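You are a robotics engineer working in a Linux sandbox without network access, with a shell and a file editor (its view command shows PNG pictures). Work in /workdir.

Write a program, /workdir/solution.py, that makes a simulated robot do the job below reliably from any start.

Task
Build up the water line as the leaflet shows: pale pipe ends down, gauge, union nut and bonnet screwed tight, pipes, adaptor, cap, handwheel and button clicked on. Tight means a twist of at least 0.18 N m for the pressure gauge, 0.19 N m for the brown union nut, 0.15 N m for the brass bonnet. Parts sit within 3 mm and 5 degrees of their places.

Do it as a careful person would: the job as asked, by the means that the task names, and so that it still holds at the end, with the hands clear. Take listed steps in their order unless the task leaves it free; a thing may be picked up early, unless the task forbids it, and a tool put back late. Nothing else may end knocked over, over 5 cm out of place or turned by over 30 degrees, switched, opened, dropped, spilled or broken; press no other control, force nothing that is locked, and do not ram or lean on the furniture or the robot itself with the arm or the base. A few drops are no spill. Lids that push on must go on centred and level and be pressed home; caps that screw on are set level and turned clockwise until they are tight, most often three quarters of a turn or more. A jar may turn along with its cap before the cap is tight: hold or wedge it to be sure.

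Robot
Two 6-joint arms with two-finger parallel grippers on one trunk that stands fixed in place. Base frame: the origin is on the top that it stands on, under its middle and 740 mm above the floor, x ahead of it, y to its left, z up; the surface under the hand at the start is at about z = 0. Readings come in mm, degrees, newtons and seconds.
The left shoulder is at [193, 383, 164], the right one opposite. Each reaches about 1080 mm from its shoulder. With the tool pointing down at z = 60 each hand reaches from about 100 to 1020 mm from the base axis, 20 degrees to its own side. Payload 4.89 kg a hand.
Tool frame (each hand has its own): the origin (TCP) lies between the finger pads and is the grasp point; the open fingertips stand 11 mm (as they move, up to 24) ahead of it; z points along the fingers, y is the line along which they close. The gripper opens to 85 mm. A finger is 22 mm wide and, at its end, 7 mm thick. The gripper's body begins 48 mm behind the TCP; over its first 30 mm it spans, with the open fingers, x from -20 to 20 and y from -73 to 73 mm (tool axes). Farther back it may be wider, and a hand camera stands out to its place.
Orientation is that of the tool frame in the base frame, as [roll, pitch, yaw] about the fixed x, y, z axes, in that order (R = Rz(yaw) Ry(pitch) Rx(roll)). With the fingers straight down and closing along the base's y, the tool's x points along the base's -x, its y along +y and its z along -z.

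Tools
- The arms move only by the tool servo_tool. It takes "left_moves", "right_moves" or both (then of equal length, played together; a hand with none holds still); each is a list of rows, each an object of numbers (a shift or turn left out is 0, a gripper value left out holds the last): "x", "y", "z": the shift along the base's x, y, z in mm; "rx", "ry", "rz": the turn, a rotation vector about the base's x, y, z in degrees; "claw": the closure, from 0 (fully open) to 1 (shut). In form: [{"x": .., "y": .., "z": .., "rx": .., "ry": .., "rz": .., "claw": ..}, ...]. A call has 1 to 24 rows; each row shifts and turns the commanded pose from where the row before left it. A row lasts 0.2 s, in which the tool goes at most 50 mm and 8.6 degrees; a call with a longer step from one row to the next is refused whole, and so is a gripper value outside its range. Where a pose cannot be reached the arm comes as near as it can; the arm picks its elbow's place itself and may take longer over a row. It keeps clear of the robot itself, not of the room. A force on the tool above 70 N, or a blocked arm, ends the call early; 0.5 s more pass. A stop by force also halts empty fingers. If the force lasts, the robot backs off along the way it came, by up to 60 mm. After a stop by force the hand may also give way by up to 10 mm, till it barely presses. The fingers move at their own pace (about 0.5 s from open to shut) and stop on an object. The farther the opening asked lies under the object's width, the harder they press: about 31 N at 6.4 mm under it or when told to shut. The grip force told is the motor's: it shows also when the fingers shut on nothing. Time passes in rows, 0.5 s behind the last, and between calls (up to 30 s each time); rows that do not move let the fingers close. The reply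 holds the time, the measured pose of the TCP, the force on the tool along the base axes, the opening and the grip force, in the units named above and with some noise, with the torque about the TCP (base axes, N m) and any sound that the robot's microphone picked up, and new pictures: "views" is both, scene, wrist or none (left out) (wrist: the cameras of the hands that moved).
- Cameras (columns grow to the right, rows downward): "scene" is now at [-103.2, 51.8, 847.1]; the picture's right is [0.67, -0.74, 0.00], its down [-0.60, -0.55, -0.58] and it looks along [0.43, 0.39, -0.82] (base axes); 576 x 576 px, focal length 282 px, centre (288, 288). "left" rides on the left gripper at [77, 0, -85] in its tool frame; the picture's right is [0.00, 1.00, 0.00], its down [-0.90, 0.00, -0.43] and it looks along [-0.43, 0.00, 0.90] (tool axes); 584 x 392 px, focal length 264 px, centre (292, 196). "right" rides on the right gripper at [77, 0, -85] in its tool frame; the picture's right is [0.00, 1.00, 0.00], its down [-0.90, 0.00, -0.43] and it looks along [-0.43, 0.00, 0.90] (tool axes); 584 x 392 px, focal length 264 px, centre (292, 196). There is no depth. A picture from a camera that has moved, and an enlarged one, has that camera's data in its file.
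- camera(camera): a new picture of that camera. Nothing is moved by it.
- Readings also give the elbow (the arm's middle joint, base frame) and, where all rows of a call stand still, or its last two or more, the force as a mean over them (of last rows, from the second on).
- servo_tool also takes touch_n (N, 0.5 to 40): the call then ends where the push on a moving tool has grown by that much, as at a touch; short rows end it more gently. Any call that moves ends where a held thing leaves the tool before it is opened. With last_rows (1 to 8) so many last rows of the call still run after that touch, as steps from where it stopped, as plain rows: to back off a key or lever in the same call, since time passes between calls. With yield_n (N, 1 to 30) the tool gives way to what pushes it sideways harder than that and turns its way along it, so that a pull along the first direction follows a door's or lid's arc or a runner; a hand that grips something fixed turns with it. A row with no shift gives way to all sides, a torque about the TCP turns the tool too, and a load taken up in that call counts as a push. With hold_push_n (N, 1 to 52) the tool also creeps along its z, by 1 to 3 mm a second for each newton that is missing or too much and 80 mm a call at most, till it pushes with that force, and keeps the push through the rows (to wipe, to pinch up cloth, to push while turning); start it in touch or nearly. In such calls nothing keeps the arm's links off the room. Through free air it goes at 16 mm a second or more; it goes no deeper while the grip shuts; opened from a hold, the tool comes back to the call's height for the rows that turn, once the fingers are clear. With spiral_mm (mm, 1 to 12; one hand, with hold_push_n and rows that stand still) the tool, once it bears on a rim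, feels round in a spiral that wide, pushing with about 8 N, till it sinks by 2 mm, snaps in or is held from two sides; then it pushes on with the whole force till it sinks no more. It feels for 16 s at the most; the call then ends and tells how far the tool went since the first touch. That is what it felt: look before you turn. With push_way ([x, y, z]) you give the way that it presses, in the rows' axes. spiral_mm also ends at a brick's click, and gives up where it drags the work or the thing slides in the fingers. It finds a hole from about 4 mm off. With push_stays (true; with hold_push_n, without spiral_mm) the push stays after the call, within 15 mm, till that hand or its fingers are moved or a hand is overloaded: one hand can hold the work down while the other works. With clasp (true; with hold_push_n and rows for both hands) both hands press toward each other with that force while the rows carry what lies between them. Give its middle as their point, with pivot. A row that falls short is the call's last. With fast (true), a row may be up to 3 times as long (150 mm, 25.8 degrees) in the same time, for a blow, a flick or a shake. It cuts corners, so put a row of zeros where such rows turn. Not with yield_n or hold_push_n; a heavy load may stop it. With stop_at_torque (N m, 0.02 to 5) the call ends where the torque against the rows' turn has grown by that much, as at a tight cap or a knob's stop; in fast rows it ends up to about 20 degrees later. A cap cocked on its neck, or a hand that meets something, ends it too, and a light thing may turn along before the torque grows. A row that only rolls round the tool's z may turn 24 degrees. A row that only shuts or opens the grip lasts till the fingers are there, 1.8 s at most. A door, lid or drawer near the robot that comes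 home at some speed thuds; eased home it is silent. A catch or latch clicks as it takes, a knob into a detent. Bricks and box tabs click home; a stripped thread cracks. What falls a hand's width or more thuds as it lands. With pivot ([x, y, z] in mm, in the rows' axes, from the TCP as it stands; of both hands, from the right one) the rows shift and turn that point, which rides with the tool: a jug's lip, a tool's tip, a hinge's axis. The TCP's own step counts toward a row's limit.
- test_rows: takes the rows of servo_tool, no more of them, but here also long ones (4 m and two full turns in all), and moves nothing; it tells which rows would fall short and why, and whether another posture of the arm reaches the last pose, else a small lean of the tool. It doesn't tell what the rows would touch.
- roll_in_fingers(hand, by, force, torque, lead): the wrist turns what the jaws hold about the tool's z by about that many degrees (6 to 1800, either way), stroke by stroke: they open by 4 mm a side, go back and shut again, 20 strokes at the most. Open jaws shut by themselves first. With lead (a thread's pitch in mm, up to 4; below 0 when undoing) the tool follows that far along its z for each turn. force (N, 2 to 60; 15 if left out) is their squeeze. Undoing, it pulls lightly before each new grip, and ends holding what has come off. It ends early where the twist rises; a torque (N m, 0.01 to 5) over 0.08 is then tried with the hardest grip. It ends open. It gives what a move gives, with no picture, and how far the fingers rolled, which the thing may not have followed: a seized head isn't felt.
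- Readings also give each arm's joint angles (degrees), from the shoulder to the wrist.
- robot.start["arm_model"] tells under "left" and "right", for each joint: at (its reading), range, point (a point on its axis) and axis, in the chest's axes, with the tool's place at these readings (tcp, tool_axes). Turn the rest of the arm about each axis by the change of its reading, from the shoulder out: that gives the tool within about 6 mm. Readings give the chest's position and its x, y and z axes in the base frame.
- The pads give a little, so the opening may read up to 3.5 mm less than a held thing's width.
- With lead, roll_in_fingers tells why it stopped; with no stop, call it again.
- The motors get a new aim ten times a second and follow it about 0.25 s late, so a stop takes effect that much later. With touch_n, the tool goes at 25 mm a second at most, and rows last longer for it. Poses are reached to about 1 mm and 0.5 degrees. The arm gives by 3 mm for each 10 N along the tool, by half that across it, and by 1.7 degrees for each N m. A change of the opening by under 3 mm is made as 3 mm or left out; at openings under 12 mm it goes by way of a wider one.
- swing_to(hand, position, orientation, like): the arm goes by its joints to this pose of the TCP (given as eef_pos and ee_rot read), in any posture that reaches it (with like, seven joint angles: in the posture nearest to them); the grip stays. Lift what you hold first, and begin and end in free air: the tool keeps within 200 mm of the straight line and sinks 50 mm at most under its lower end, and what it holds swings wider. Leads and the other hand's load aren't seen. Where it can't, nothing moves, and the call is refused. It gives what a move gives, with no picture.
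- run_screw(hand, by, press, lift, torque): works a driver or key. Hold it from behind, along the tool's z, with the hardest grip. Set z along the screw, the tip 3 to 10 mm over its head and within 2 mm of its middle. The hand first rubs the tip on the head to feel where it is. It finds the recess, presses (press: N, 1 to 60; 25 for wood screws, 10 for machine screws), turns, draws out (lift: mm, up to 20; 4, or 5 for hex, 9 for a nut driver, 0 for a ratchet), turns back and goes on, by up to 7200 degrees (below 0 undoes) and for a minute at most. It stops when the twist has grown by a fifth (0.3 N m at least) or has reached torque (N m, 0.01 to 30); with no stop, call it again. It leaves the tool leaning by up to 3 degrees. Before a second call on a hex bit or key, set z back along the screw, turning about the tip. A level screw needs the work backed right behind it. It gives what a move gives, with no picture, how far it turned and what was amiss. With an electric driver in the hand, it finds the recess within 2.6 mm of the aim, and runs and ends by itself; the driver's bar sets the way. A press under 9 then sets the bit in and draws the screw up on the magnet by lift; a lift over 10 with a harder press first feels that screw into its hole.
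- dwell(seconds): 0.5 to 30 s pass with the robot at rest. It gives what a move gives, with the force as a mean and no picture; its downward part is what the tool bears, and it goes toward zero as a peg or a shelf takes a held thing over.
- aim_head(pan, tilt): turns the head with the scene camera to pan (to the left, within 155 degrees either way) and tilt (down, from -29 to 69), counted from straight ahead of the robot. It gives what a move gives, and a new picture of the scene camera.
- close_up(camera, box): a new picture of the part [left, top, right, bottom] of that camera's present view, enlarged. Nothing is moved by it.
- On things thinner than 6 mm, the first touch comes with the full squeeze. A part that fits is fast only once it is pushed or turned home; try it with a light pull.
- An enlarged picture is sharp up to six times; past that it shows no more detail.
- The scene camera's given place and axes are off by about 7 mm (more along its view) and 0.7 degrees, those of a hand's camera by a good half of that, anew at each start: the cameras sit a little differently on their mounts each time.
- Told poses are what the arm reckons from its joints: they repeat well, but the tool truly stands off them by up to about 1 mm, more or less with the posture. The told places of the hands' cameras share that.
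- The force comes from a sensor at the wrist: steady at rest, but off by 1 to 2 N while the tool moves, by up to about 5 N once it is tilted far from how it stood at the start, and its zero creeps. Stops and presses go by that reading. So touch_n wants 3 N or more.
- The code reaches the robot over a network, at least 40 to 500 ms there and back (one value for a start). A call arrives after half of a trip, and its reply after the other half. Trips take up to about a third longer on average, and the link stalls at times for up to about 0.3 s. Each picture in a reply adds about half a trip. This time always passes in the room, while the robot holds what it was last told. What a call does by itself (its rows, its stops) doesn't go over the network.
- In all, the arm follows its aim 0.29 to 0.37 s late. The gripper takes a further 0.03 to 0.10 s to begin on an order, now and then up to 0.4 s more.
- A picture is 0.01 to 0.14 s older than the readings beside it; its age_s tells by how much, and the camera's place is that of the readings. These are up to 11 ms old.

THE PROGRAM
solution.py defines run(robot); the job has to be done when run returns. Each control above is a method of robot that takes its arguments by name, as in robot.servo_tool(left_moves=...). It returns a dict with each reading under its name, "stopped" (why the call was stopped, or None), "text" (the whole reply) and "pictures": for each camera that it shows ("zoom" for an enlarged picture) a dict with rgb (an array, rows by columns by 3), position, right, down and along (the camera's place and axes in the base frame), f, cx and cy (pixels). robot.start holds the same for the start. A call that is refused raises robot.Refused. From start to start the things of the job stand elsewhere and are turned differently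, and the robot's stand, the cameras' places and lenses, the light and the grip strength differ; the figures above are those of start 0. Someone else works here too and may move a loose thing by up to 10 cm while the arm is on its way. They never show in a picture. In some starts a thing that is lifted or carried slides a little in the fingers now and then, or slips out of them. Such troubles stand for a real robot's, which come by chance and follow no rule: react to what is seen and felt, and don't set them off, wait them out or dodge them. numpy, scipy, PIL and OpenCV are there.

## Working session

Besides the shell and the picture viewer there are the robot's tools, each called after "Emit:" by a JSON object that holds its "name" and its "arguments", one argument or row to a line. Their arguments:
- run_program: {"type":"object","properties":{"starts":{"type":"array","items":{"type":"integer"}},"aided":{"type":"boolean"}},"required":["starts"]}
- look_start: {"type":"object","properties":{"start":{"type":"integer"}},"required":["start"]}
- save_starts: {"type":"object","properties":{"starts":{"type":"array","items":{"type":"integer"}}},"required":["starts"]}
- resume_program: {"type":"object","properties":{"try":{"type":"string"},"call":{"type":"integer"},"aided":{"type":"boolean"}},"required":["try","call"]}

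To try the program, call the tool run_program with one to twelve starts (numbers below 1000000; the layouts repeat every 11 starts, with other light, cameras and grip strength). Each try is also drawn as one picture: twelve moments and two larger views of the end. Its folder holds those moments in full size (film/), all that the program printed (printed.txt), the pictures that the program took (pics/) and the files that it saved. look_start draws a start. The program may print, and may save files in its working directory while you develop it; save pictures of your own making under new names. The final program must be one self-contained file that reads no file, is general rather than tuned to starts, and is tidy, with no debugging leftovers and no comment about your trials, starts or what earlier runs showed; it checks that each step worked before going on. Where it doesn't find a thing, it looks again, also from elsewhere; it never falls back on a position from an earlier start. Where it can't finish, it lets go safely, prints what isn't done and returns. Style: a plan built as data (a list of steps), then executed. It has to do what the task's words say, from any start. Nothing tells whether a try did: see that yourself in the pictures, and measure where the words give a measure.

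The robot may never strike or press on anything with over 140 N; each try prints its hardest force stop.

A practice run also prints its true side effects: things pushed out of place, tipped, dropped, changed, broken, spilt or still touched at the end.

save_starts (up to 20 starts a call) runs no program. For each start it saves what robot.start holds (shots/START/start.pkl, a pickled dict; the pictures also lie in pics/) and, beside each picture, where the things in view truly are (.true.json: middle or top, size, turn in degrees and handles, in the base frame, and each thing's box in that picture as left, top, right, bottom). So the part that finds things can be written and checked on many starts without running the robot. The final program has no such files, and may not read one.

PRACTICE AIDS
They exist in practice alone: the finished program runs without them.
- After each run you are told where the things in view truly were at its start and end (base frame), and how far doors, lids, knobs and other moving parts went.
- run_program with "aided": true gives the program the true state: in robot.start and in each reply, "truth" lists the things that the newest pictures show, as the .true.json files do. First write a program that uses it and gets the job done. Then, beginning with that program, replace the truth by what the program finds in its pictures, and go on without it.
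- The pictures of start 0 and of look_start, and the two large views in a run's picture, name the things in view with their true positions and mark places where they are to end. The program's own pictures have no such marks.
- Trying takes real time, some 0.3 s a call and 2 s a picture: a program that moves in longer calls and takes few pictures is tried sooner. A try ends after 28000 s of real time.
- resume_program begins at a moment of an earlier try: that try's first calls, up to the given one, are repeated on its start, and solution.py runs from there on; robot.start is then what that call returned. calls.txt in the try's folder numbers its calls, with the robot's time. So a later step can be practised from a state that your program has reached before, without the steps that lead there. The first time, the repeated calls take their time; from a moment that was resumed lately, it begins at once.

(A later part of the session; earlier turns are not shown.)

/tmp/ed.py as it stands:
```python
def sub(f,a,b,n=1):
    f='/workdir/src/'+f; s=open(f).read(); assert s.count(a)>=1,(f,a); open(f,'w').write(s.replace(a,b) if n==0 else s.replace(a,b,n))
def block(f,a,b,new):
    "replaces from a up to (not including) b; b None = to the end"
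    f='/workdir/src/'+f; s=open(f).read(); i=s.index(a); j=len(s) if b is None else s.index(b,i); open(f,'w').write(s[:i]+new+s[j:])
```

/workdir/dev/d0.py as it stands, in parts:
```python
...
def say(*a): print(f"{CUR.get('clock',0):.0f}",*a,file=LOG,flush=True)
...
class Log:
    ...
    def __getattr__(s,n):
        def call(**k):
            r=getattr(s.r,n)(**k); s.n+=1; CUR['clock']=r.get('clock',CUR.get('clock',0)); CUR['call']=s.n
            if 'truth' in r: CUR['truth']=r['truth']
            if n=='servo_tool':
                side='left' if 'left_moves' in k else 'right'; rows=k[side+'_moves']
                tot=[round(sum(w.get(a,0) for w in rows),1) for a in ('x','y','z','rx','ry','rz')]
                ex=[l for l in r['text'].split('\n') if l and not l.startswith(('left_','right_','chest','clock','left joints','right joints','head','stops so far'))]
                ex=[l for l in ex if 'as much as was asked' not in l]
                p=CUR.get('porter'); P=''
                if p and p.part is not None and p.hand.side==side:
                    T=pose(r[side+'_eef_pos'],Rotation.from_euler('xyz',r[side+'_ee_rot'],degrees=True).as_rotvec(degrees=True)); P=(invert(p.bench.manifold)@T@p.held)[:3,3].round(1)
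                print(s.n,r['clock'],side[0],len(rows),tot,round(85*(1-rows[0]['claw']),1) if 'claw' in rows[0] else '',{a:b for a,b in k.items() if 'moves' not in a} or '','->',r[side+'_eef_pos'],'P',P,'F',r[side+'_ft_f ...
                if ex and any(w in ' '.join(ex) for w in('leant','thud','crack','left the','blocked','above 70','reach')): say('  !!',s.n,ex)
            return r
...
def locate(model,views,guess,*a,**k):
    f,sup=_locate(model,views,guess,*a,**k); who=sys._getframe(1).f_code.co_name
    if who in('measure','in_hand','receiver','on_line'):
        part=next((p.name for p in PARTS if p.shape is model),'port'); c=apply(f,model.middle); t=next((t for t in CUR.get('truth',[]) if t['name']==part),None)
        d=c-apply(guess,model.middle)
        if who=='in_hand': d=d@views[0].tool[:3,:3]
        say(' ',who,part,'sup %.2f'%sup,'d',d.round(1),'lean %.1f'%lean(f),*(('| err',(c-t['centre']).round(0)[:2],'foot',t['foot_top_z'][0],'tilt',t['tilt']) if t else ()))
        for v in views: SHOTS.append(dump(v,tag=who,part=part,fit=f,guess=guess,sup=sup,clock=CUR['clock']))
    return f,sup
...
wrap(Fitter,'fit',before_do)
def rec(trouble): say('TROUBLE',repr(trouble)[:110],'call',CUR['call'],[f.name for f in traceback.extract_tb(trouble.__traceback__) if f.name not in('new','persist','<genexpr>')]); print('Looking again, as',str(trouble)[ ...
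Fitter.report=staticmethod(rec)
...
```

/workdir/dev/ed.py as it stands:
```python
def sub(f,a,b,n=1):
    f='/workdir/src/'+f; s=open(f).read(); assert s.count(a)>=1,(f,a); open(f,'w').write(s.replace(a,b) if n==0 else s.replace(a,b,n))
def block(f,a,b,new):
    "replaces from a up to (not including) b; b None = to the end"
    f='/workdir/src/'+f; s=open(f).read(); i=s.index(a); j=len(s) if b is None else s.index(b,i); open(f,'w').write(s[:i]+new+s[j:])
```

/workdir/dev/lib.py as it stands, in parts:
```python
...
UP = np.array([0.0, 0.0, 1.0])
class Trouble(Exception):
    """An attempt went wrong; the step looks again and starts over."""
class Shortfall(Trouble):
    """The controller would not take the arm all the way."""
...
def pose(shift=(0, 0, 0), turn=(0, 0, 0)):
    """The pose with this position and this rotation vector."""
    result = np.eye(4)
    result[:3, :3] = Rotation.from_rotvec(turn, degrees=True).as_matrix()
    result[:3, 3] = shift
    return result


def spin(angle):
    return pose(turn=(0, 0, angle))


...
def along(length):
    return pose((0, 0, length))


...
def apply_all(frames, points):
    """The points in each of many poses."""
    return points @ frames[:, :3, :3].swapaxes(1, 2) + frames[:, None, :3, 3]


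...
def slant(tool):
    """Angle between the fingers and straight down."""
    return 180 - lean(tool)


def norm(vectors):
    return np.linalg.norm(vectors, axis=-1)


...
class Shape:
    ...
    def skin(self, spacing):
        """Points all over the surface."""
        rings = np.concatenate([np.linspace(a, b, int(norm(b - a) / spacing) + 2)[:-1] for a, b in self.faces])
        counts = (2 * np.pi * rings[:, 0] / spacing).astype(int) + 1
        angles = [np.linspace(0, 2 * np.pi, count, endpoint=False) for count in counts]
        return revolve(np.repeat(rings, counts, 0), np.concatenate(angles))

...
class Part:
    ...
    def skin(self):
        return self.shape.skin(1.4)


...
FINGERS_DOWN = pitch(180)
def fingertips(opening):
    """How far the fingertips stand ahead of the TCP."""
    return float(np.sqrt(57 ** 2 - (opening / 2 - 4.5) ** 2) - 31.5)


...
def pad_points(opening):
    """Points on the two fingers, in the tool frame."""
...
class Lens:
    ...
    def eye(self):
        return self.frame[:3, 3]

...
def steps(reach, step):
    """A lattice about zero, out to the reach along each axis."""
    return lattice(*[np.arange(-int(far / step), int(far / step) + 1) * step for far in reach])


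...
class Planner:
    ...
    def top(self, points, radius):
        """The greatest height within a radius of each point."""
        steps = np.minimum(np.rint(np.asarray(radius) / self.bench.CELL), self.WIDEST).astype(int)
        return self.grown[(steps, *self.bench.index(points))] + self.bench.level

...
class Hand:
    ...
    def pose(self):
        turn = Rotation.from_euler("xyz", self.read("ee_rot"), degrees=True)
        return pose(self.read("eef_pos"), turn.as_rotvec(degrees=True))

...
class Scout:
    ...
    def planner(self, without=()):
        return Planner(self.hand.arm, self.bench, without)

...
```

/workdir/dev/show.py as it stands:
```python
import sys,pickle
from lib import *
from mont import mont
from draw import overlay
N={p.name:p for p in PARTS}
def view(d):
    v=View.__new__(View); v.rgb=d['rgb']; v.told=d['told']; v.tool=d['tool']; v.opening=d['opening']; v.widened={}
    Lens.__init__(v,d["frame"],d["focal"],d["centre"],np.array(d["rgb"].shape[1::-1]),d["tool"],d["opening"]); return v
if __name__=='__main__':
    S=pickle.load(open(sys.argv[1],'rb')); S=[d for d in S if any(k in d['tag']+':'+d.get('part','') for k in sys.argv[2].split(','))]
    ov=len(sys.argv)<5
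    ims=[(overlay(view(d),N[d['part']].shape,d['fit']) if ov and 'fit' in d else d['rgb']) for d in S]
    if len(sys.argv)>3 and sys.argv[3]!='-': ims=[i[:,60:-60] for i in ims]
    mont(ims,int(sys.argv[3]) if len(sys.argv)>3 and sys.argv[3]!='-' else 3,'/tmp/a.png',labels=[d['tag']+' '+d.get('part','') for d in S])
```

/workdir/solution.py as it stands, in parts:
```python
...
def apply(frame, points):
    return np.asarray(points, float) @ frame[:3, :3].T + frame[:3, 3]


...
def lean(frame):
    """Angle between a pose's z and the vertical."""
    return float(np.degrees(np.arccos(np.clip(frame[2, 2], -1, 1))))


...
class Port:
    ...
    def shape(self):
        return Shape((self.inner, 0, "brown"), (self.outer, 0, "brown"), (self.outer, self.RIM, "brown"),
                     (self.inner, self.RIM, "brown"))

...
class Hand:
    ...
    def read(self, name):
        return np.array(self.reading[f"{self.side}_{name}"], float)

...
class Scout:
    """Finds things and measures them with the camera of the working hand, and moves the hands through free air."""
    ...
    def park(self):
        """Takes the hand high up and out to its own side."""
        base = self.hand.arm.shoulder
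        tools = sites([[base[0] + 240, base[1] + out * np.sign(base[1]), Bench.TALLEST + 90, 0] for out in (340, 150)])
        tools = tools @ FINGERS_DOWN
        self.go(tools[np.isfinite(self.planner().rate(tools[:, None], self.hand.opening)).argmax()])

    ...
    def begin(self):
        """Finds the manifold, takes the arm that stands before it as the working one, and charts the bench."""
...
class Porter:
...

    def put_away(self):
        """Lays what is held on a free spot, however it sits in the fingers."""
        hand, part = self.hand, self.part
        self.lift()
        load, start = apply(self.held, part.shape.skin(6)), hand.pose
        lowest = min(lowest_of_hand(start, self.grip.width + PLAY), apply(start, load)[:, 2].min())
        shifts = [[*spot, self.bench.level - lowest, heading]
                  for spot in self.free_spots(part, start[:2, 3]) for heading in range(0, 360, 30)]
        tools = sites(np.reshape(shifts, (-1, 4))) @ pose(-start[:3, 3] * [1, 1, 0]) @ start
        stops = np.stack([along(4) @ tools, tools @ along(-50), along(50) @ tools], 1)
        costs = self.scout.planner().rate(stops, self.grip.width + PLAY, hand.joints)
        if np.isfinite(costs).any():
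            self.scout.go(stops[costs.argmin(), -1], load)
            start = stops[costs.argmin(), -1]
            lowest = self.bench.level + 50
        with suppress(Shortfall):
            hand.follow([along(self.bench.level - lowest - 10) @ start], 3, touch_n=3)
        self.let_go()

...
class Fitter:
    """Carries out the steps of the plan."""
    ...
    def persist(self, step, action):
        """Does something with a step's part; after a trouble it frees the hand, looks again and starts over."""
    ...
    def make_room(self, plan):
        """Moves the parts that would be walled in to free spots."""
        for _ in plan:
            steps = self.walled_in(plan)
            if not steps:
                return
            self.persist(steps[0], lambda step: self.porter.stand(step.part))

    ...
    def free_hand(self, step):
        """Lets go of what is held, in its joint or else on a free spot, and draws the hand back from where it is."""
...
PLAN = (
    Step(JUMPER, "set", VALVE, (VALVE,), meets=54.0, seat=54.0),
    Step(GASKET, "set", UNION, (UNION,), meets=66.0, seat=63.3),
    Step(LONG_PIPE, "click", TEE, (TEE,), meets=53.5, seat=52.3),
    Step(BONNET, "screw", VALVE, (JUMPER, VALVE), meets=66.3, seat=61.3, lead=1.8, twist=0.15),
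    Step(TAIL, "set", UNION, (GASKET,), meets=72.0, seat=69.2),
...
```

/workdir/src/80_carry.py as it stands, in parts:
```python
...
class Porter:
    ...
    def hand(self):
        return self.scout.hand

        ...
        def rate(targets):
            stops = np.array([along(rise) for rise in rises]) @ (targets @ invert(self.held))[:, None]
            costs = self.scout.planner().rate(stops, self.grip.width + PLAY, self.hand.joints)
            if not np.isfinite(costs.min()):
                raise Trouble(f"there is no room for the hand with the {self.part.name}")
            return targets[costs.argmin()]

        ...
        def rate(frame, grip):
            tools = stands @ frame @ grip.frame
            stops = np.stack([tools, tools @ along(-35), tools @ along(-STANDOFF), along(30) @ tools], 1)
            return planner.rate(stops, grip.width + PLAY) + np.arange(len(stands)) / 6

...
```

```bash
cd /workdir/dev; python3 - <<'E'
from ed import *
block('80_carry.py','        tips = along(-fingertips(0))','        raise Trouble(f"the {part.name} can\'t be reached','''        tools = np.array([spin(heading) @ FINGERS_DOWN @ pose(turn=turn)
                          for heading in range(0, 360, 15) for turn in steps([40, 40, 0], 20)])
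        tips = apply_all(tools, pad_points(0))
        tools[:, :3, 3] = -np.mean(tips, 1, where=tips[..., 2:] < tips[..., 2:].min(1, keepdims=True) + 1)
        for shift in shifts[np.argsort(crowding + 5000 * blocked)][:8]:
            for lead in (0, 1):
                pressing = pose(top[norm(top - skin.mean(0) - lead * shift).argmin()]) @ tools
                stops = np.array([pose(shift), np.eye(4), pose(shift + 25 * UP), along(25)]) @ pressing[:, None]
                costs = planner.rate(stops, 0, self.hand.joints) + np.array([slant(tool) for tool in tools])
                if np.isfinite(costs.min()):
                    return pressing[costs.argmin()], shift
''')
E
cd ..; dev/build.sh dev/d0.py; cd dev; python3 drop.py 18,64 | cut -c1-200; (timeout 500 python3 drop.py 120 189 > /tmp/o1 2>&1 & timeout 500 python3 drop.py 190 259 > /tmp/o2 2>&1; wait); cat /tmp/o1 /tmp/o2 | wc -l; cat /tmp/o1 /tmp/o2 | grep -v " ok$" | cut -c1-200; cat /tmp/o1 /tmp/o2 | grep -E "(False|True) \.*d" | cut -c1-150
```

```text
18 blue index button rest 52 at [291. 348.] local [-48. -77.] board False ddd.. 7s ok
64 brown union nut rest 180 at [273. 502.] local [-67.  76.] board False d... 13s ok
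140
124 blue index button rest 180 at [308. 348.] local [-32. -77.] board True  3s FAIL the blue index button can't be reached where it lies ['stand', 'drag', 'drag', 'plan_dragging']
132 short brown pipe rest 0 at [-33. 611.] local [-322.  237.] board False  2s FAIL the short brown pipe can't be reached where it lies ['stand', 'drag', 'drag', 'plan_dragging']
155 black union gasket rest 180 at [ 144. -409.] local [-197. -134.] board False  1s FAIL the black union gasket can't be reached where it lies ['stand', 'drag', 'drag', 'plan_dragging']
122 blue index button rest 180 at [ 369. -407.] local [  28. -133.] board True d... 10s ok
147 brass jumper rest 104 at [519. 184.] local [ 178. -241.] board False d... 9s ok
154 brown union tail rest 95 at [175. 446.] local [-115.   72.] board False d.. 4s ok
160 brass jumper rest 104 at [349. 166.] local [   8. -161.] board False d... 7s ok
169 blue index button rest 89 at [285. 312.] local [ -56. -113.] board False dd.. 4s ok
175 red handwheel rest 34 at [ 228. -347.] local [-62. -22.] board False d.. 4s ok
200 brass jumper rest 104 at [418. 270.] local [ 77. -55.] board False d... 12s ok
212 brass jumper rest 104 at [314. 301.] local [ -26. -124.] board True d... 7s ok
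229 brown union nut rest 180 at [273. 515.] local [-67.  90.] board False d... 11s ok
236 brown union nut rest 0 at [271. 526.] local [-69. 102.] board False d.. 9s ok
```

```bash
cd /workdir/dev; cat > d1.py <<'E'
# ---- stress: lets each part slip once at a random moment of its carrying
RNG=np.random.default_rng(int(time.time()*1000)%100000); ARM={}
_get=Log.__getattr__
def getattr_(s,n):
    call=_get(s,n)
    if n!='servo_tool': return call
    def servo(**k):
        p=CUR.get('porter'); names=[f.name for f in traceback.extract_stack()]
        phase='travel' if 'carry' in names and 'go' in names else 'lift' if 'lift' in names and 'settle' in names else 'over' if k.get('touch_n')==5 and 'bring' in names and 'press' not in names else None
        if p and p.part is not None and phase and ARM.get(p.part.name)==phase and 'put_away' not in names and (phase=='over' or 'stand' not in names or RNG.random()<.5):
            ARM.pop(p.part.name); key=p.hand.side+'_moves'; rows=k[key]; i=RNG.integers(len(rows)) if phase!='over' else RNG.integers(len(rows)//2)
            rows=[dict(r) for r in rows[:i+1]]+[dict(x=0)]*3; rows[i]['claw']=max(0,1-(p.hand.opening+7)/85); k.pop('touch_n',None)
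            r=call(**{**k,key:rows}); t=next((t for t in r.get('truth',CUR.get('truth',[])) if t['name']==p.part.name),None)
            say('  SLIP',p.part.name,phase,'tcp',np.round(r[p.hand.side+'_eef_pos']))
            return dict(r,stopped='the held thing left the tool')
        return call(**k)
    return servo
Log.__getattr__=getattr_
def _run(robot):
    for st in PLAN: ARM[st.part.name]=RNG.choice(['lift','travel','travel','travel','over','over'])
    scout=Scout(robot); fitter=Fitter(scout); scout.begin(); fitter.make_room(PLAN); lost=[]
    for step in PLAN:
        if step.port in lost: continue
        try: fitter.persist(step,fitter.fit)
        except Trouble as t:
            say('GAVE UP',step.part.name); lost.append(step.port); print('gave up',step.part.name)
            try: fitter.free_hand(step)
            except Trouble: pass
    scout.park()
Fitter.ATTEMPTS=5
Fitter.report=staticmethod(lambda t:say('TROUBLE',repr(t)[:110],'call',CUR['call'],[f.name for f in traceback.extract_tb(t.__traceback__) if f.name not in('new','persist','<genexpr>')]))
_seek=Scout.seek
def seek(s,part,focus):
    _seek(s,part,focus); t=next((t for t in CUR.get('truth',[]) if t['name']==part.name),None)
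    say('  SEEK',part.name,[(apply(f,p.shape.middle).round(),round(lean(f)),round(q,2)) for q,p,f in s.found if p is part],'TRUE',t and (t['centre'],t['tilt'],t['foot_top_z']))
Scout.seek=seek
E
cat build.sh; cat d0.py d1.py > /tmp/d01.py; cd ..; dev/build.sh /tmp/d01.py; python3 -c "import ast;ast.parse(open('solution.py').read())"
```

```text
#!/bin/bash
cd /workdir; cat src/*.py "$@" > solution.py; python3 -c "import ast;ast.parse(open('solution.py').read())"; cat src/*.py > dev/lib.py
```

```bash
cd /workdir/dev; python3 - <<'E'
s=open('d0.py').read()
s=s.replace("if 'truth' in r: CUR['truth']=r['truth']","if 'truth' in r: CUR['truth']=list({t['name']:t for t in CUR.get('truth',[])+r['truth']}.values())")
open('d0.py','w').write(s)
E
cd ..; dev/build.sh dev/d0.py dev/d1.py
```

```text
(no output)
```

Emit:
{"name": "run_program", "arguments": {
  "starts": [7,9,10,2],
  "aided": true
}}

```text
start 7: the program ran to its end; ended at 2456 s after 1342 calls; force stops 0; side effects: none; picture: runs/035_start7/film.png
truly, at the start (base frame, mm): orange strainer washer middle [384.0, 601.0, 8.0], turned 98.0 degrees; black union gasket middle [221.0, 499.0, 6.0], turned 163.0 degrees; brass jumper middle [459.0, 303.0, 15.0], turned 1.0 degrees; chrome cover dome middle [160.0, 360.0, 12.0], turned -100.0 degrees; long brown pipe middle [146.0, 766.0, 13.0], turned -82.0 degrees; blue adaptor middle [247.0, 585.0, 17.0], turned -151.0 degrees; brass bonnet middle [438.0, 386.0, 13.0], turned 10.0 degrees; brown union nut middle [372.0, 147.0, 12.0], turned 127.0 degrees; pressure gauge middle [229.0, 663.0, 23.0], turned -163.0 degrees; short brown pipe middle [473.0, 787.0, 13.0], turned 77.0 degrees; white test cap middle [409.0, 454.0,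 13.0], turned -79.0 degrees; blue cement tile middle [355.0, -5.0, 8.0], turned 94.0 degrees; red cement tile middle [440.0, -5.0, 8.0], turned -85.0 degrees; green cross spacer middle [260.0, 15.0, 13.0], turned -66.0 degrees; red cement tile middle [355.0, -90.0, 8.0], turned 177.0 degrees; green cross spacer middle [260.0, -45.0, 13.0], turned -78.0 degrees
truly, at the end (base frame, mm): orange strainer washer middle [340.0, 520.0, 158.0], turned -67.0 degrees; black union gasket middle [341.0, 425.0, 69.0], turned 150.0 degrees; brown union tail middle [341.0, 425.0, 87.0], turned 149.0 degrees; brass jumper middle [341.0, 330.0, 69.0], turned -4.0 degrees; chrome cover dome middle [160.0, 360.0, 12.0], turned -100.0 degrees; long brown pipe middle [340.0, 520.0, 95.0], turned 91.0 degrees; blue adaptor middle [340.0, 520.0, 140.0], turned -167.0 degrees; brass bonnet middle [418.0, 464.0, 13.0], turned -96.0 degrees; brown union nut middle [340.0, 425.0, 72.0], turned -175.0 degrees; pressure gauge middle [339.0, 520.0, 176.0], turned 145.0 degrees; short brown pipe middle [341.0, 425.0, 112.0], turned -145.0 degrees; white test cap middle [341.0, 425.0, 133.0], turned -65.0 degrees; orange socket tester middle [300.0, 825.0, 35.0], turned -90.0 degrees; white dimmer knob middle [230.0, 820.0, 8.0], turned -90.0 degrees; blue dimmer module middle [230.0, 890.0, 21.0], turned -85.0 degrees; white cover plate middle [385.0, 935.0, 6.0], turned -95.0 degrees
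gave up brass bonnet

start 9: the program ran to its end; ended at 3402 s after 1529 calls; force stops 0; side effects: none; picture: runs/035_start9/film.png
truly, at the start (base frame, mm): orange strainer washer middle [315.0, 683.0, 8.0], turned 167.0 degrees; black union gasket middle [369.0, 626.0, 6.0], turned 176.0 degrees; brown union tail middle [161.0, 707.0, 18.0], turned -108.0 degrees; brass jumper middle [396.0, 385.0, 15.0], turned -40.0 degrees; chrome cover dome middle [436.0, 309.0, 12.0], turned -98.0 degrees; long brown pipe middle [102.0, 611.0, 13.0], turned -127.0 degrees; blue adaptor middle [423.0, 456.0, 17.0], turned 61.0 degrees; brass bonnet middle [276.0, 314.0, 14.0], turned -170.0 degrees; brown union nut middle [263.0, 501.0, 12.0], turned 28.0 degrees; pressure gauge middle [468.0, 585.0, 23.0], turned -36.0 degrees; short brown pipe middle [405.0, 745.0, 13.0], turned 19.0 degrees; red handwheel middle [433.0, 117.0, 11.0], turned 110.0 degrees; white test cap middle [225.0, 386.0, 13.0], turned 125.0 degrees; red cement tile middle [440.0, -5.0, 8.0], turned -85.0 degrees; orange socket tester middle [300.0, 825.0, 35.0], turned -90.0 degrees; blue dimmer module middle [230.0, 890.0, 21.0], turned -85.0 degrees
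truly, at the end (base frame, mm): orange strainer washer middle [340.0, 520.0, 158.0], turned 58.0 degrees; black union gasket middle [340.0, 425.0, 69.0], turned 150.0 degrees; brown union tail middle [340.0, 424.0, 87.0], turned 44.0 degrees; brass jumper middle [341.0, 330.0, 69.0], turned -41.0 degrees; chrome cover dome middle [340.0, 331.0, 76.0], turned -93.0 degrees; long brown pipe middle [340.0, 520.0, 95.0], turned 126.0 degrees; blue adaptor middle [340.0, 520.0, 140.0], turned 47.0 degrees; brass bonnet middle [340.0, 330.0, 90.0], turned -30.0 degrees; brown union nut middle [340.0, 425.0, 72.0], turned 19.0 degrees; pressure gauge middle [340.0, 521.0, 176.0], turned -20.0 degrees; short brown pipe middle [340.0, 424.0, 112.0], turned 129.0 degrees; red handwheel middle [340.0, 330.0, 115.0], turned 177.0 degrees; white test cap middle [340.0, 424.0, 133.0], turned 35.0 degrees; blue index button middle [340.0, 330.0, 129.0], turned 29.0 degrees; orange socket tester middle [300.0, 825.0, 35.0], turned -90.0 degrees; white dimmer knob middle [230.0, 820.0, 8.0], turned -90.0 degrees

start 10: the program ran to its end; ended at 3177 s after 1769 calls; force stops 0; side effects: none; picture: runs/035_start10/film.png
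truly, at the start (base frame, mm): orange strainer washer middle [179.0, -48.0, 8.0], turned 36.0 degrees; black union gasket middle [211.0, -167.0, 6.0], turned -14.0 degrees; brown union tail middle [164.0, -484.0, 18.0], turned -16.0 degrees; brass jumper middle [393.0, -402.0, 15.0], turned -42.0 degrees; chrome cover dome middle [392.0, -338.0, 12.0], turned -54.0 degrees; long brown pipe middle [280.0, -8.0, 13.0], turned -62.0 degrees; blue adaptor middle [125.0, -197.0, 17.0], turned 155.0 degrees; brown union nut middle [404.0, -197.0, 12.0], turned -179.0 degrees; pressure gauge middle [74.0, -291.0, 23.0], turned -72.0 degrees; short brown pipe middle [422.0, -267.0, 13.0], turned 4.0 degrees; red handwheel middle [206.0, -324.0, 11.0], turned -149.0 degrees; white test cap middle [331.0, -157.0, 13.0], turned -142.0 degrees; blue index button middle [275.0, -669.0, 7.0], turned 75.0 degrees; blue cement tile middle [305.0, -755.0, 8.0], turned 94.0 degrees; red cement tile middle [305.0, -840.0, 8.0], turned 177.0 degrees; red cement tile middle [390.0, -755.0, 8.0], turned -85.0 degrees
truly, at the end (base frame, mm): brown union tail middle [290.0, -324.0, 87.0], turned 30.0 degrees; brass jumper middle [290.0, -420.0, 69.0], turned -66.0 degrees; chrome cover dome middle [289.0, -420.0, 76.0], turned -76.0 degrees; long brown pipe middle [290.0, -230.0, 95.0], turned -43.0 degrees; blue adaptor middle [290.0, -230.0, 140.0], turned -57.0 degrees; brass bonnet middle [290.0, -420.0, 90.0], turned 154.0 degrees; brown union nut middle [290.0, -325.0, 72.0], turned 159.0 degrees; pressure gauge middle [290.0, -229.0, 176.0], turned -125.0 degrees; short brown pipe middle [290.0, -324.0, 112.0], turned -108.0 degrees; red handwheel middle [290.0, -420.0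, 115.0], turned 83.0 degrees; white test cap middle [290.0, -324.0, 133.0], turned 64.0 degrees; blue index button middle [290.0, -420.0, 129.0], turned -173.0 degrees; blue cement tile middle [305.0, -755.0, 8.0], turned 94.0 degrees; green cross spacer middle [210.0, -735.0, 13.0], turned -66.0 degrees; green cross spacer middle [210.0, -795.0, 13.0], turned -78.0 degrees; red cement tile middle [305.0, -840.0, 8.0], turned 177.0 degrees

start 2: the program ran to its end; ended at 4230 s after 2414 calls; force stops 0; side effects: wp switch1 tipped; wp switch1 was pushed out of place; picture: runs/035_start2/film.png
truly, at the start (base frame, mm): orange strainer washer middle [433.0, 422.0, 8.0], turned 84.0 degrees; black union gasket middle [247.0, 202.0, 6.0], turned -83.0 degrees; brown union tail middle [150.0, 290.0, 18.0], turned 38.0 degrees; brass jumper middle [450.0, 346.0, 15.0], turned 103.0 degrees; chrome cover dome middle [238.0, 288.0, 12.0], turned -12.0 degrees; long brown pipe middle [391.0, 619.0, 13.0], turned -56.0 degrees; blue adaptor middle [401.0, 493.0, 17.0], turned -155.0 degrees; brass bonnet middle [268.0, 117.0, 13.0], turned 101.0 degrees; brown union nut middle [239.0, 461.0, 12.0], turned -41.0 degrees; pressure gauge middle [295.0, 601.0, 23.0], turned 128.0 degrees; short brown pipe middle [422.0, 249.0, 13.0], turned 14.0 degrees; red handwheel middle [353.0, 132.0, 11.0], turned 1.0 degrees; white test cap middle [225.0, 621.0, 13.0], turned -84.0 degrees; blue index button middle [404.0, 377.0, 7.0], turned 155.0 degrees; red cement tile middle [440.0, -105.0, 8.0], turned -85.0 degrees; blue cement tile middle [355.0, -105.0, 8.0], turned 94.0 degrees
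truly, at the end (base frame, mm): orange strainer washer middle [340.0, 421.0, 158.0], turned -66.0 degrees; brown union tail middle [341.0, 325.0, 87.0], turned -167.0 degrees; chrome cover dome middle [340.0, 230.0, 76.0], turned 5.0 degrees; long brown pipe middle [340.0, 420.0, 95.0], turned -161.0 degrees; blue adaptor middle [340.0, 420.0, 141.0], turned -15.0 degrees; brown union nut middle [340.0, 325.0, 72.0], turned -75.0 degrees; pressure gauge middle [340.0, 421.0, 177.0], turned 71.0 degrees; short brown pipe middle [341.0, 325.0, 112.0], turned 15.0 degrees; red handwheel middle [340.0, 230.0, 115.0], turned 30.0 degrees; white test cap middle [339.0, 330.0, 144.0], turned 161.0 degrees; blue index button middle [340.0, 230.0, 129.0], turned -131.0 degrees; orange socket tester middle [300.0, 725.0, 35.0], turned -90.0 degrees; blue dimmer module middle [230.0, 790.0, 21.0], turned -85.0 degrees; white dimmer knob middle [230.0, 720.0, 8.0], turned -90.0 degrees; white cover plate middle [385.0, 835.0, 6.0], turned -95.0 degrees; white switch module middle [210.0, 875.0, 11.0], turned -96.0 degrees
gave up white test cap
```

```bash
cd /workdir/runs; cat > ../dev/sum.sh <<'E'
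#!/bin/bash
# short account of a stress run
grep -E "SLIP|SEEK|TROUBLE|GAVE|!!|drag|righting lean (18|17|1[0-2]|[3-8][0-9])" /workdir/runs/$1/log.txt | grep -v "held thing left the tool')" | sed -e "s/array//g; s/Trouble//; s/'//g; s/  */ /g" | cut -c1-${2:-170}
E
chmod +x ../dev/sum.sh; ../dev/sum.sh 035_start7; echo; ../dev/sum.sh 035_start9
```

```text
181 SLIP brass jumper over tcp [339. 330. 161.]
277 SLIP black union gasket lift tcp [331. 681. 70.]
354 SEEK black union gasket [(([330., 681., 6.]), 0, 0.88)] TRUE ([331.0, 681.0, 6.0], 0, [0.0, 11.0])
443 TROUBLE (the rows must be a list of 1 to 24 entries) call 244 [fit, bring, fetch, stand, carry, go, travel, follow, servo, _call]
529 SEEK long brown pipe [(([143., 769., 13.]), 90, 0.78)] TRUE ([145.0, 768.0, 13.0], 90, [-3.0, 28.0])
663 !! 360 [stopped in row 4 (left hand): the held thing left the tool; the commanded pose is now the measured one]
663 TROUBLE (stopped in row 4 (left hand): the held thing left the tool; the commanded pose is now the measured on call 360 [fit, bring, fetch, stand, carry, lift, settle
736 SEEK brass bonnet [(([435., 389., 14.]), 90, 0.9)] TRUE ([436.0, 389.0, 13.0], 90, [0.0, 27.0])
780 SLIP brass bonnet travel tcp [426. 371. 112.]
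855 SEEK brass bonnet [(([402., 451., 14.]), 90, 0.7)] TRUE ([403.0, 452.0, 16.0], 82, [-8.0, 40.0])
911 !! 502 [stopped in row 5 (left hand): the held thing left the tool; the commanded pose is now the measured one]
911 TROUBLE (stopped in row 5 (left hand): the held thing left the tool; the commanded pose is now the measured on call 502 [fit, bring, fetch, stand, carry, lift, settle
986 SEEK brass bonnet [(([416., 465., 14.]), 90, 0.78)] TRUE ([418.0, 464.0, 13.0], 90, [-7.0, 34.0])
1030 TROUBLE (the fingers met something at the brass bonnet) call 570 [fit, bring, fetch, stand, take]
1096 SEEK brass bonnet [(([416., 464., 14.]), 90, 0.76)] TRUE ([418.0, 464.0, 13.0], 90, [-7.0, 34.0])
1129 TROUBLE (the brass bonnet is not where it was) call 634 [fit, bring, fetch, stand, take, measure]
1129 GAVE UP brass bonnet
1147 SLIP brown union tail lift tcp [128. 162. 99.]
1211 SEEK brown union tail [(([122., 164., 18.]), 0, 0.81)] TRUE ([124.0, 165.0, 18.0], 0, [0.0, 35.0])
1340 !! 752 [heard: thud]
1340 SLIP blue adaptor travel tcp [354. 452. 209.]
1404 SEEK blue adaptor [(([440., 398., 17.]), 90, 0.89)] TRUE ([441.0, 397.0, 17.0], 90, [-4.0, 38.0])
1537 SLIP brown union nut over tcp [339. 425. 161.]
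1787 SLIP orange strainer washer over tcp [339. 520. 229.]
1856 SLIP pressure gauge over tcp [338. 520. 263.]
2134 !! 1152 [heard: thud]
2134 SLIP short brown pipe travel tcp [396. 801. 178.]
2209 SEEK short brown pipe [(([365., 804., 13.]), 90, 0.87)] TRUE ([366.0, 804.0, 13.0], 90, [-4.0, 29.0])
2330 SLIP white test cap travel tcp [328. 652. 72.]
2398 SEEK white test cap [(([326., 645., 12.]), 0, 0.88)] TRUE ([328.0, 645.0, 13.0], 0, [0.0, 26.0])

239 SLIP brass jumper travel tcp [340. 331. 175.]
327 SLIP black union gasket over tcp [340. 426. 131.]
457 SLIP long brown pipe over tcp [340. 520. 211.]
559 !! 243 ["left hand out of reach, approached as far as the arm can: row 2 (row 2: the arm would meet the robots body; short by 4.0 mm and 0.0 degrees)"]
559 TROUBLE Shortfall(the arm fell short of its way) call 243 [fit, bring, fetch, stand, take, follow, servo]
660 SEEK brass bonnet [(([278., 314., 14.]), 90, 0.75)] TRUE ([276.0, 314.0, 14.0], 91, [-1.0, 28.0])
748 SLIP brass bonnet travel tcp [158. 159. 102.]
837 SEEK brass bonnet [(([136., 154., 28.]), 0, 0.81)] TRUE ([138.0, 155.0, 29.0], 0, [0.0, 57.0])
1073 !! 468 [heard: thud]
1073 SLIP brown union tail travel tcp [279. 656. 226.]
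1154 SEEK brown union tail [(([125., 708., 18.]), 95, 0.78)] TRUE ([125.0, 707.0, 18.0], 96, [-6.0, 42.0])
1333 SLIP blue adaptor over tcp [340. 520. 217.]
1425 SLIP chrome cover dome over tcp [341. 331. 187.]
1524 SLIP brown union nut over tcp [340. 426. 163.]
1773 !! 775 [heard: thud]
1773 SLIP orange strainer washer travel tcp [350. 578. 210.]
1858 SEEK orange strainer washer [(([351., 769., 8.]), 180, 0.57)] TRUE ([351.0, 768.0, 8.0], 180, [0.0, 16.0])
1858 righting lean 180 -> 85 drop 0 rest 71 w 10
1919 righting lean 71 -> 0 drop 0 rest 0 w 18
2020 SLIP pressure gauge lift tcp [469. 586. 97.]
2118 SEEK pressure gauge [(([470., 557., 23.]), 68, 0.77)] TRUE ([468.0, 556.0, 23.0], 68, [-18.0, 65.0])
2118 righting lean 68 -> 0 drop 0 rest 0 w 52
2497 !! 1103 [heard: thud]
2497 SLIP red handwheel travel tcp [408. 248. 170.]
2584 SEEK red handwheel [(([478., 257., 11.]), 0, 0.9)] TRUE ([477.0, 256.0, 11.0], 0, [0.0, 22.0])
2705 !! 1208 [heard: thud]
2705 SLIP short brown pipe travel tcp [427. 543. 197.]
2803 SEEK short brown pipe [(([238., 612., 13.]), 90, 0.89)] TRUE ([239.0, 612.0, 13.0], 90, [-5.0, 30.0])
3014 SLIP blue index button over tcp [340. 331. 193.]
3132 !! 1408 [heard: thud]
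3132 SLIP white test cap travel tcp [340. 426. 229.]
3247 SEEK white test cap [(([124., 296., 12.]), 180, 0.47)] TRUE ([126.0, 296.0, 13.0], 180, [0.0, 26.0])
3247 righting lean 180 -> 90 drop 0 rest 90 w 32
```

```bash
cd /workdir/runs; ../dev/sum.sh 035_start10; echo; ../dev/sum.sh 035_start2
```

```text
179 SLIP brass jumper over tcp [ 291. -420. 171.]
250 SLIP black union gasket over tcp [ 289. -324. 136.]
324 SLIP long brown pipe travel tcp [302. -19. 82.]
402 SEEK long brown pipe [(([282., -14., 13.]), 90, 0.86)] TRUE ([283.0, -15.0, 13.0], 90, [-1.0, 26.0])
566 SLIP brass bonnet travel tcp [ 234. -609. 92.]
644 SEEK brass bonnet [(([ 228., -542., 14.]), 90, 0.89)] TRUE ([228.0, -541.0, 13.0], 90, [0.0, 27.0])
937 SLIP brown union tail over tcp [ 290. -325. 155.]
1045 SLIP blue adaptor over tcp [ 290. -230. 222.]
1138 SLIP chrome cover dome over tcp [ 290. -421. 172.]
1218 SLIP brown union nut lift tcp [ 404. -196. 46.]
1296 SEEK brown union nut [(([ 403., -196., 12.]), 0, 0.94)] TRUE ([403.0, -197.0, 12.0], 0, [0.0, 23.0])
1662 !! 913 [heard: thud]
1662 SLIP orange strainer washer travel tcp [ 285. -172. 215.]
1733 SEEK orange strainer washer [(([208., 4., 8.]), 71, 0.69)] TRUE ([209.0, 5.0, 7.0], 70, [-4.0, 19.0])
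1733 righting lean 71 -> 5 drop 0 rest 0 w 18
1896 SLIP pressure gauge over tcp [ 290. -230. 247.]
2191 !! 1179 [heard: thud]
2191 SLIP red handwheel travel tcp [ 322. -399. 210.]
2261 SEEK red handwheel [(([ 458., -365., 11.]), 0, 0.76)] TRUE ([459.0, -365.0, 11.0], 0, [0.0, 22.0])
2388 SLIP short brown pipe travel tcp [ 417. -448. 95.]
2462 SEEK short brown pipe [(([ 363., -246., 13.]), 90, 0.64)] TRUE ([363.0, -245.0, 13.0], 90, [0.0, 25.0])
2577 !! 1404 [heard: thud]
2577 SLIP blue index button over tcp [ 291. -421. 202.]
2653 SEEK blue index button [(([ -4., -319., 8.]), 52, 0.52)] TRUE ([-2.0, -318.0, 9.0], 90, [-2.0, 19.0])
2663 drag [26. 0. 0.] slant 57
2678 !! 1475 ["right hand out of reach, approached as far as the arm can: row 7 (row 7: the arm would meet the robots body; short by 1.0 mm and 0.0 degrees)"]
2678 TROUBLE Shortfall(the arm fell short of its way) call 1475 [fit, bring, fetch, stand, drag, servo]
2755 SEEK blue index button [(([ 5., -320., 8.]), 52, 0.77)] TRUE ([6.0, -319.0, 8.0], 50, [-4.0, 20.0])
2766 drag [26. 0. 0.] slant 57
2777 !! 1542 ["right hand out of reach, approached as far as the arm can: row 16 (row 16: the arm would meet the robots body; short by 11.0 mm and 2.0 degrees)"]
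2777 TROUBLE Shortfall(the arm fell short of its way) call 1542 [fit, bring, fetch, stand, drag, go, travel, follow, servo]
2845 SEEK blue index button [(([ 6., -320., 8.]), 52, 0.8)] TRUE ([6.0, -319.0, 8.0], 50, [-4.0, 20.0])
2845 righting lean 52 -> 0 drop 0 rest 0 w 17
2878 !! 1613 ["right hand out of reach, approached as far as the arm can: row 5 (row 5: the arm would meet the robots body; short by 5.0 mm and 0.0 degrees)"]
2957 SLIP white test cap travel tcp [ 370. -128. 83.]
3046 SEEK white test cap [(([ 279., -153., 12.]), 180, 0.74)] TRUE ([279.0, -152.0, 13.0], 180, [0.0, 26.0])
3046 righting lean 180 -> 90 drop 0 rest 90 w 32

164 SLIP brass jumper travel tcp [441. 328. 116.]
237 SEEK brass jumper [(([449., 344., 15.]), 0, 0.75)] TRUE ([449.0, 344.0, 15.0], 0, [0.0, 29.0])
332 SLIP black union gasket over tcp [341. 326. 146.]
404 SEEK black union gasket [(([469., 446., 6.]), 0, 0.85)] TRUE ([468.0, 445.0, 6.0], 0, [0.0, 11.0])
499 SLIP long brown pipe travel tcp [378. 681. 87.]
580 SEEK long brown pipe [(([317., 644., 13.]), 90, 0.63)] TRUE ([316.0, 643.0, 13.0], 90, [-5.0, 30.0])
755 TROUBLE (the brass bonnet is not where it was) call 412 [fit, bring, fetch, stand, take, measure]
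823 SEEK brass bonnet [(([268., 118., 14.]), 90, np.float64(0.51))] TRUE ([268.0, 117.0, 13.0], 90, [0.0, 27.0])
907 SLIP brass bonnet over tcp [341. 231. 159.]
1069 SLIP brown union tail lift tcp [153. 284. 79.]
1140 SEEK brown union tail [(([185., 314., 18.]), 95, 0.89)] TRUE ([185.0, 314.0, 18.0], 96, [-5.0, 41.0])
1182 !! 637 ["left hand out of reach, approached as far as the arm can: row 14 (row 14: the arm would meet the robots body; short by 4.0 mm and 0.0 degrees)"]
1182 TROUBLE Shortfall(the arm fell short of its way) call 637 [fit, bring, fetch, stand, take, follow, servo]
1250 SEEK brown union tail [(([185., 315., 18.]), 95, 0.82)] TRUE ([185.0, 314.0, 18.0], 96, [-5.0, 41.0])
1300 !! 709 ["left hand out of reach, approached as far as the arm can: row 1 (row 1: the arm would meet the robots body; short by 10.0 mm and 0.0 degrees)"]
1370 TROUBLE (the rows must be a list of 1 to 24 entries) call 744 [fit, bring, fetch, stand, carry, go, travel, follow, servo, _call]
1459 SEEK blue adaptor [(([395., 616., 17.]), 90, 0.93)] TRUE ([395.0, 615.0, 17.0], 90, [-2.0, 37.0])
1580 TROUBLE (the chrome cover dome is not where it was) call 852 [fit, bring, fetch, stand, take, measure]
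1660 SEEK chrome cover dome [(([239., 289., 12.]), 0, np.float64(0.36))] TRUE ([238.0, 288.0, 12.0], 0, [0.0, 23.0])
1694 TROUBLE (the chrome cover dome is not where it was) call 918 [fit, bring, fetch, stand, take, measure]
1912 SEEK chrome cover dome [(([306., 160., 12.]), 180, np.float64(0.23))] TRUE ([238.0, 288.0, 12.0], 0, [0.0, 23.0])
1912 righting lean 180 -> 55 drop 14 rest 0 w 52
1938 TROUBLE (the chrome cover dome is not where it was) call 1070 [fit, bring, fetch, stand, take, measure]
2149 SEEK chrome cover dome [(([239., 289., 12.]), 0, np.float64(0.22))] TRUE ([238.0, 288.0, 12.0], 0, [0.0, 23.0])
2208 SLIP chrome cover dome lift tcp [242. 80. 84.]
2290 SEEK chrome cover dome [(([238., 70., 12.]), 0, np.float64(0.6))] TRUE ([237.0, 70.0, 12.0], 0, [0.0, 23.0])
2415 SLIP brown union nut travel tcp [416. 551. 122.]
2492 SEEK brown union nut [(([412., 593., 12.]), 0, 0.91)] TRUE ([411.0, 593.0, 12.0], 0, [0.0, 23.0])
2714 SLIP orange strainer washer over tcp [341. 421. 235.]
2796 SLIP pressure gauge over tcp [341. 420. 265.]
3058 SLIP red handwheel over tcp [341. 231. 179.]
3162 SLIP short brown pipe lift tcp [430. 94. 90.]
3227 SEEK short brown pipe [(([446., 103., 13.]), 90, 0.88)] TRUE ([445.0, 102.0, 13.0], 90, [-5.0, 30.0])
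3327 drag [26. 0. 0.] slant 20
3344 righting lean 89 -> 52 drop 0 rest 52 w 17
3354 drag [26. 0. 0.] slant 20
3370 righting lean 52 -> 0 drop 0 rest 0 w 17
3376 righting lean 52 -> 0 drop 0 rest 0 w 17
3423 !! 1861 [heard: thud]
3423 SLIP blue index button travel tcp [429. 507. 181.]
3495 SEEK blue index button [(([474., 353., 7.]), 0, 0.94)] TRUE ([473.0, 352.0, 7.0], 0, [0.0, 14.0])
3602 SLIP white test cap over tcp [340. 327. 225.]
3673 SEEK white test cap [(([231., 884., 17.]), 90, 0.5)] TRUE ([339.0, 330.0, 144.0], 23, [123.0, 165.0])
3693 drag [-25.11 6.73 0. ] slant 0
3720 TROUBLE (the white test cap is not where it was) call 2045 [fit, bring, fetch, stand, take, measure]
3899 SEEK white test cap [(([430., 782., 17.]), 90, np.float64(0.33))] TRUE ([339.0, 330.0, 144.0], 23, [123.0, 165.0])
3913 TROUBLE (the white test cap is not where it was) call 2194 [fit, bring, fetch, stand, take, measure]
4110 SEEK white test cap [(([429., -96., 19.]), 121, np.float64(0.32))] TRUE ([339.0, 330.0, 144.0], 23, [123.0, 165.0])
4110 righting lean 121 -> 35 drop 0 rest 0 w 32
4124 TROUBLE (the white test cap is not where it was) call 2345 [fit, bring, fetch, stand, take, measure]
4204 SEEK white test cap [(([ 366., -180., 19.]), 121, np.float64(0.36))] TRUE ([339.0, 330.0, 144.0], 23, [123.0, 165.0])
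4204 righting lean 121 -> 90 drop 0 rest 90 w 32
4220 TROUBLE (the white test cap is not where it was) call 2410 [fit, bring, fetch, stand, take, measure]
4220 GAVE UP white test cap
```

```bash
cd /workdir/runs; awk '$1>=640 && $1<=1130' 035_start7/log.txt | grep -v -E "chart|missing" | cut -c1-170; awk '($1>=356 && $1<=361) || ($1>=497 && $1<=503) || ($1>=568 && $1<=571)' 035_start7/moves.txt | cut -c1-200; cat ../dev/sh.py
```

```text
643   on_line long brown pipe sup 0.78 d [0.1 0.1 0.2] lean 0.3 | err [-1.  0.] foot 52.0 tilt 0
643 STEP brass bonnet call 351
643  stand brass bonnet
643   righting lean 90 -> 0 drop 0 rest 0 w 31
652   measure brass bonnet sup 0.72 d [-0.2  0.9  0. ] lean 90.0 | err [-2. -0.] foot 0.0 tilt 90
660   take True slant 38 w 30.7 32.2
663   !! 360 ['stopped in row 4 (left hand): the held thing left the tool; the commanded pose is now the measured one']
663 TROUBLE Trouble('stopped in row 4 (left hand): the held thing left the tool; the commanded pose is now the measured on call 360 ['fit', 'bring', 'fetch', 'stand', 'ca
736   SEEK brass bonnet [(array([435., 389.,  14.]), 90, 0.9)] TRUE ([436.0, 389.0, 13.0], 90, [0.0, 27.0])
736 STEP brass bonnet call 420
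736  stand brass bonnet
736   righting lean 90 -> 0 drop 0 rest 0 w 31
767   measure brass bonnet sup 0.74 d [-0.5  0.1  0. ] lean 90.0 | err [-1. -1.] foot 0.0 tilt 90
774   take True slant 30 w 30.7 31.8
780   SLIP brass bonnet travel tcp [426. 371. 112.]
780 TROUBLE Trouble('the held thing left the tool') call 429 ['fit', 'bring', 'fetch', 'stand', 'carry', 'go', 'travel', 'follow', 'servo']
855   SEEK brass bonnet [(array([402., 451.,  14.]), 90, 0.7)] TRUE ([403.0, 452.0, 16.0], 82, [-8.0, 40.0])
855 STEP brass bonnet call 491
855  stand brass bonnet
855   righting lean 90 -> 90 drop 0 rest 90 w 31
900   measure brass bonnet sup 0.70 d [-0.8  0.1  0. ] lean 90.0 | err [-0.  2.] foot -8.0 tilt 82
908   take True slant 20 w 27.6 31.4
911   !! 502 ['stopped in row 5 (left hand): the held thing left the tool; the commanded pose is now the measured one']
911 TROUBLE Trouble('stopped in row 5 (left hand): the held thing left the tool; the commanded pose is now the measured on call 502 ['fit', 'bring', 'fetch', 'stand', 'ca
986   SEEK brass bonnet [(array([416., 465.,  14.]), 90, 0.78)] TRUE ([418.0, 464.0, 13.0], 90, [-7.0, 34.0])
986 STEP brass bonnet call 564
986  stand brass bonnet
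986   righting lean 90 -> 20 drop 0 rest 0 w 9
1025   measure brass bonnet sup 0.56 d [-2.  -0.3  0. ] lean 90.0 | err [-3.  1.] foot -7.0 tilt 90
1025   measure brass bonnet sup 0.39 d [2.  0.1 0. ] lean 0.0 | err [13. -1.] foot -7.0 tilt 90
1030 TROUBLE Trouble('the fingers met something at the brass bonnet') call 570 ['fit', 'bring', 'fetch', 'stand', 'take']
1096   SEEK brass bonnet [(array([416., 464.,  14.]), 90, 0.76)] TRUE ([418.0, 464.0, 13.0], 90, [-7.0, 34.0])
1096 STEP brass bonnet call 631
1096  stand brass bonnet
1096   righting lean 90 -> 10 drop 0 rest 0 w 9
1129   measure brass bonnet sup 0.43 d [1.7 1.1 0. ] lean 90.0 | err [0. 7.] foot -7.0 tilt 90
1129   measure brass bonnet sup 0.26 d [-3.3 -1.9  0. ] lean 0.0 | err [15. -0.] foot -7.0 tilt 90
1129   measure brass bonnet sup 0.28 d [-3.  -1.9  0. ] lean 180.0 | err [-19. -11.] foot -7.0 tilt 90
1129 TROUBLE Trouble('the brass bonnet is not where it was') call 634 ['fit', 'bring', 'fetch', 'stand', 'take', 'measure']
1129 GAVE UP brass bonnet
1130 STEP brown union tail call 635
356 654.9 l 3 [0.5, 6.0, -7.6, -0.1, -0.0, 0.8]   -> [443.1, 350.2, 84.1] P  F [-1.3, -0.5, 1.4] M -0.13 w 43.7 0.1  
357 658.7 l 15 [-7.5, 39.1, -52.2, -0.1, -0.0, 0.3]  {'touch_n': 7} -> [436.6, 389.5, 31.9] P  F [-0.7, 0.2, 1.5] M -0.04 w 43.7 0.1  
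358 660.5 l 1 [0, 0, 0, 0, 0, 0] 0.0  -> [436.6, 389.4, 32.0] P  F [-1.3, -0.4, 1.1] M -0.08 w 30.7 32.2  
359 661.9 l 3 [0.0, 0.0, 10.0, 0.0, 0.0, 0.0]  {'touch_n': 8} -> [436.7, 389.6, 42.3] P [ 92.7 -11.5  24.4] F [-1.1, -0.2, 0.0] M -0.1 w 30.7 31.7  
360 663.1 l 6 [0.0, 0.0, 50.0, 0.0, 0.0, 0.0]   -> [436.1, 389.7, 74.0] P [ 92.2 -11.4  56.1] F [-0.9, -0.9, 1.2] M -0.1 w 0.0 23.4 STOP ['stopped in row 4 (left hand): the held thing left the tool; t
361 664.1 l 1 [0.0, 0.0, 0.0, 0.0, 0.0, 0.0]   -> [436.0, 389.9, 73.8] P [ 92.  -11.2  55.9] F [-0.7, -0.6, 1.0] M -0.08 w 0.0 23.7  
497 901.1 l 1 [0, 0, 0, 0, 0, 0] 43.0  -> [401.7, 409.0, 105.5] P  F [0.1, 0.2, 1.2] M -0.03 w 43.2 0.1  
498 902.5 l 3 [-1.5, 5.2, -9.2, -0.1, -0.1, -5.8]   -> [400.3, 414.3, 96.0] P  F [0.0, 1.5, 1.4] M -0.06 w 43.2 0.1  
499 906.1 l 14 [15.6, 15.6, -60.8, -0.1, -0.1, -0.0]  {'touch_n': 7} -> [416.2, 429.7, 35.2] P  F [0.0, 1.0, 1.4] M -0.04 w 43.2 0.1  
500 907.7 l 1 [0, 0, 0, 0, 0, 0] 0.0  -> [416.2, 429.6, 35.4] P  F [0.5, 0.9, 2.2] M -0.01 w 27.6 31.4  
501 909.0 l 3 [0.0, 0.0, 10.0, 0.0, 0.0, 0.0]  {'touch_n': 8} -> [415.8, 429.3, 45.7] P [83.6  8.4 24.4] F [-0.5, 1.1, -0.3] M -0.11 w 27.6 31.6  
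502 910.7 l 6 [0.0, 0.0, 50.0, 0.0, 0.0, 0.0]   -> [416.0, 429.4, 92.4] P [83.8  8.5 71.1] F [-0.3, 1.3, 1.4] M -0.1 w 0.0 23.2 STOP ['stopped in row 5 (left hand): the held thing left the tool; the c
503 911.7 l 1 [0.0, 0.0, 0.0, 0.0, 0.0, 0.0]   -> [415.9, 429.4, 92.3] P [83.7  8.5 71. ] F [0.2, 1.4, 1.1] M -0.08 w 0.0 22.8  
569 1027.3 l 3 [0.5, 5.1, -9.0, 0.1, 0.4, -0.4]   -> [382.5, 425.2, 88.8] P  F [0.3, 1.1, 1.6] M -0.03 w 20.9 0.0  
570 1030.5 l 14 [12.2, 30.4, -55.0, -0.3, 0.1, -0.4]  {'touch_n': 7} -> [392.1, 449.3, 44.5] P  F [-0.1, 1.9, 3.2] M -0.11 w 20.9 0.0 STOP 
571 1031.5 l 1 [0.0, 0.0, 0.0, 0.0, 0.0, 0.0]   -> [392.0, 449.3, 44.7] P  F [-0.6, 1.4, 3.0] M -0.09 w 20.9 0.1  
"sh.py run keys [clock_lo clock_hi] [raw]"
from show import *
S=pickle.load(open(f'/workdir/runs/{sys.argv[1]}/shots.pkl','rb')); lo,hi=(float(sys.argv[3]),float(sys.argv[4])) if len(sys.argv)>4 else (0,1e9)
S=[dict(d,rgb=cv2.imdecode(d['rgb'],1)) for d in S if any(k in d['tag']+':'+d['part'] for k in sys.argv[2].split(',')) and lo<=d['clock']<=hi]
ims=[(overlay(view(d),N[d['part']].shape,d['fit']) if len(sys.argv)<6 and d['part'] in N else d['rgb']) for d in S]
ims=[cv2.resize(np.ascontiguousarray(i[:,70:-70]),None,fx=.7,fy=.7,interpolation=cv2.INTER_AREA) for i in ims]
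mont(ims,min(4,len(ims)),'/tmp/a.png',labels=['%s %.0f %.2f'%(d['tag'],d['clock'],d['sup']) for d in S])
```

```bash
cd /workdir/dev; python3 sh.py 035_start7 measure:brass\ bonnet 640 1130; cp /tmp/a.png /tmp/b.png; python3 sh.py 035_start2 measure:brass\ bonnet,measure:chrome 740 2200
```

```text
(no output)
```

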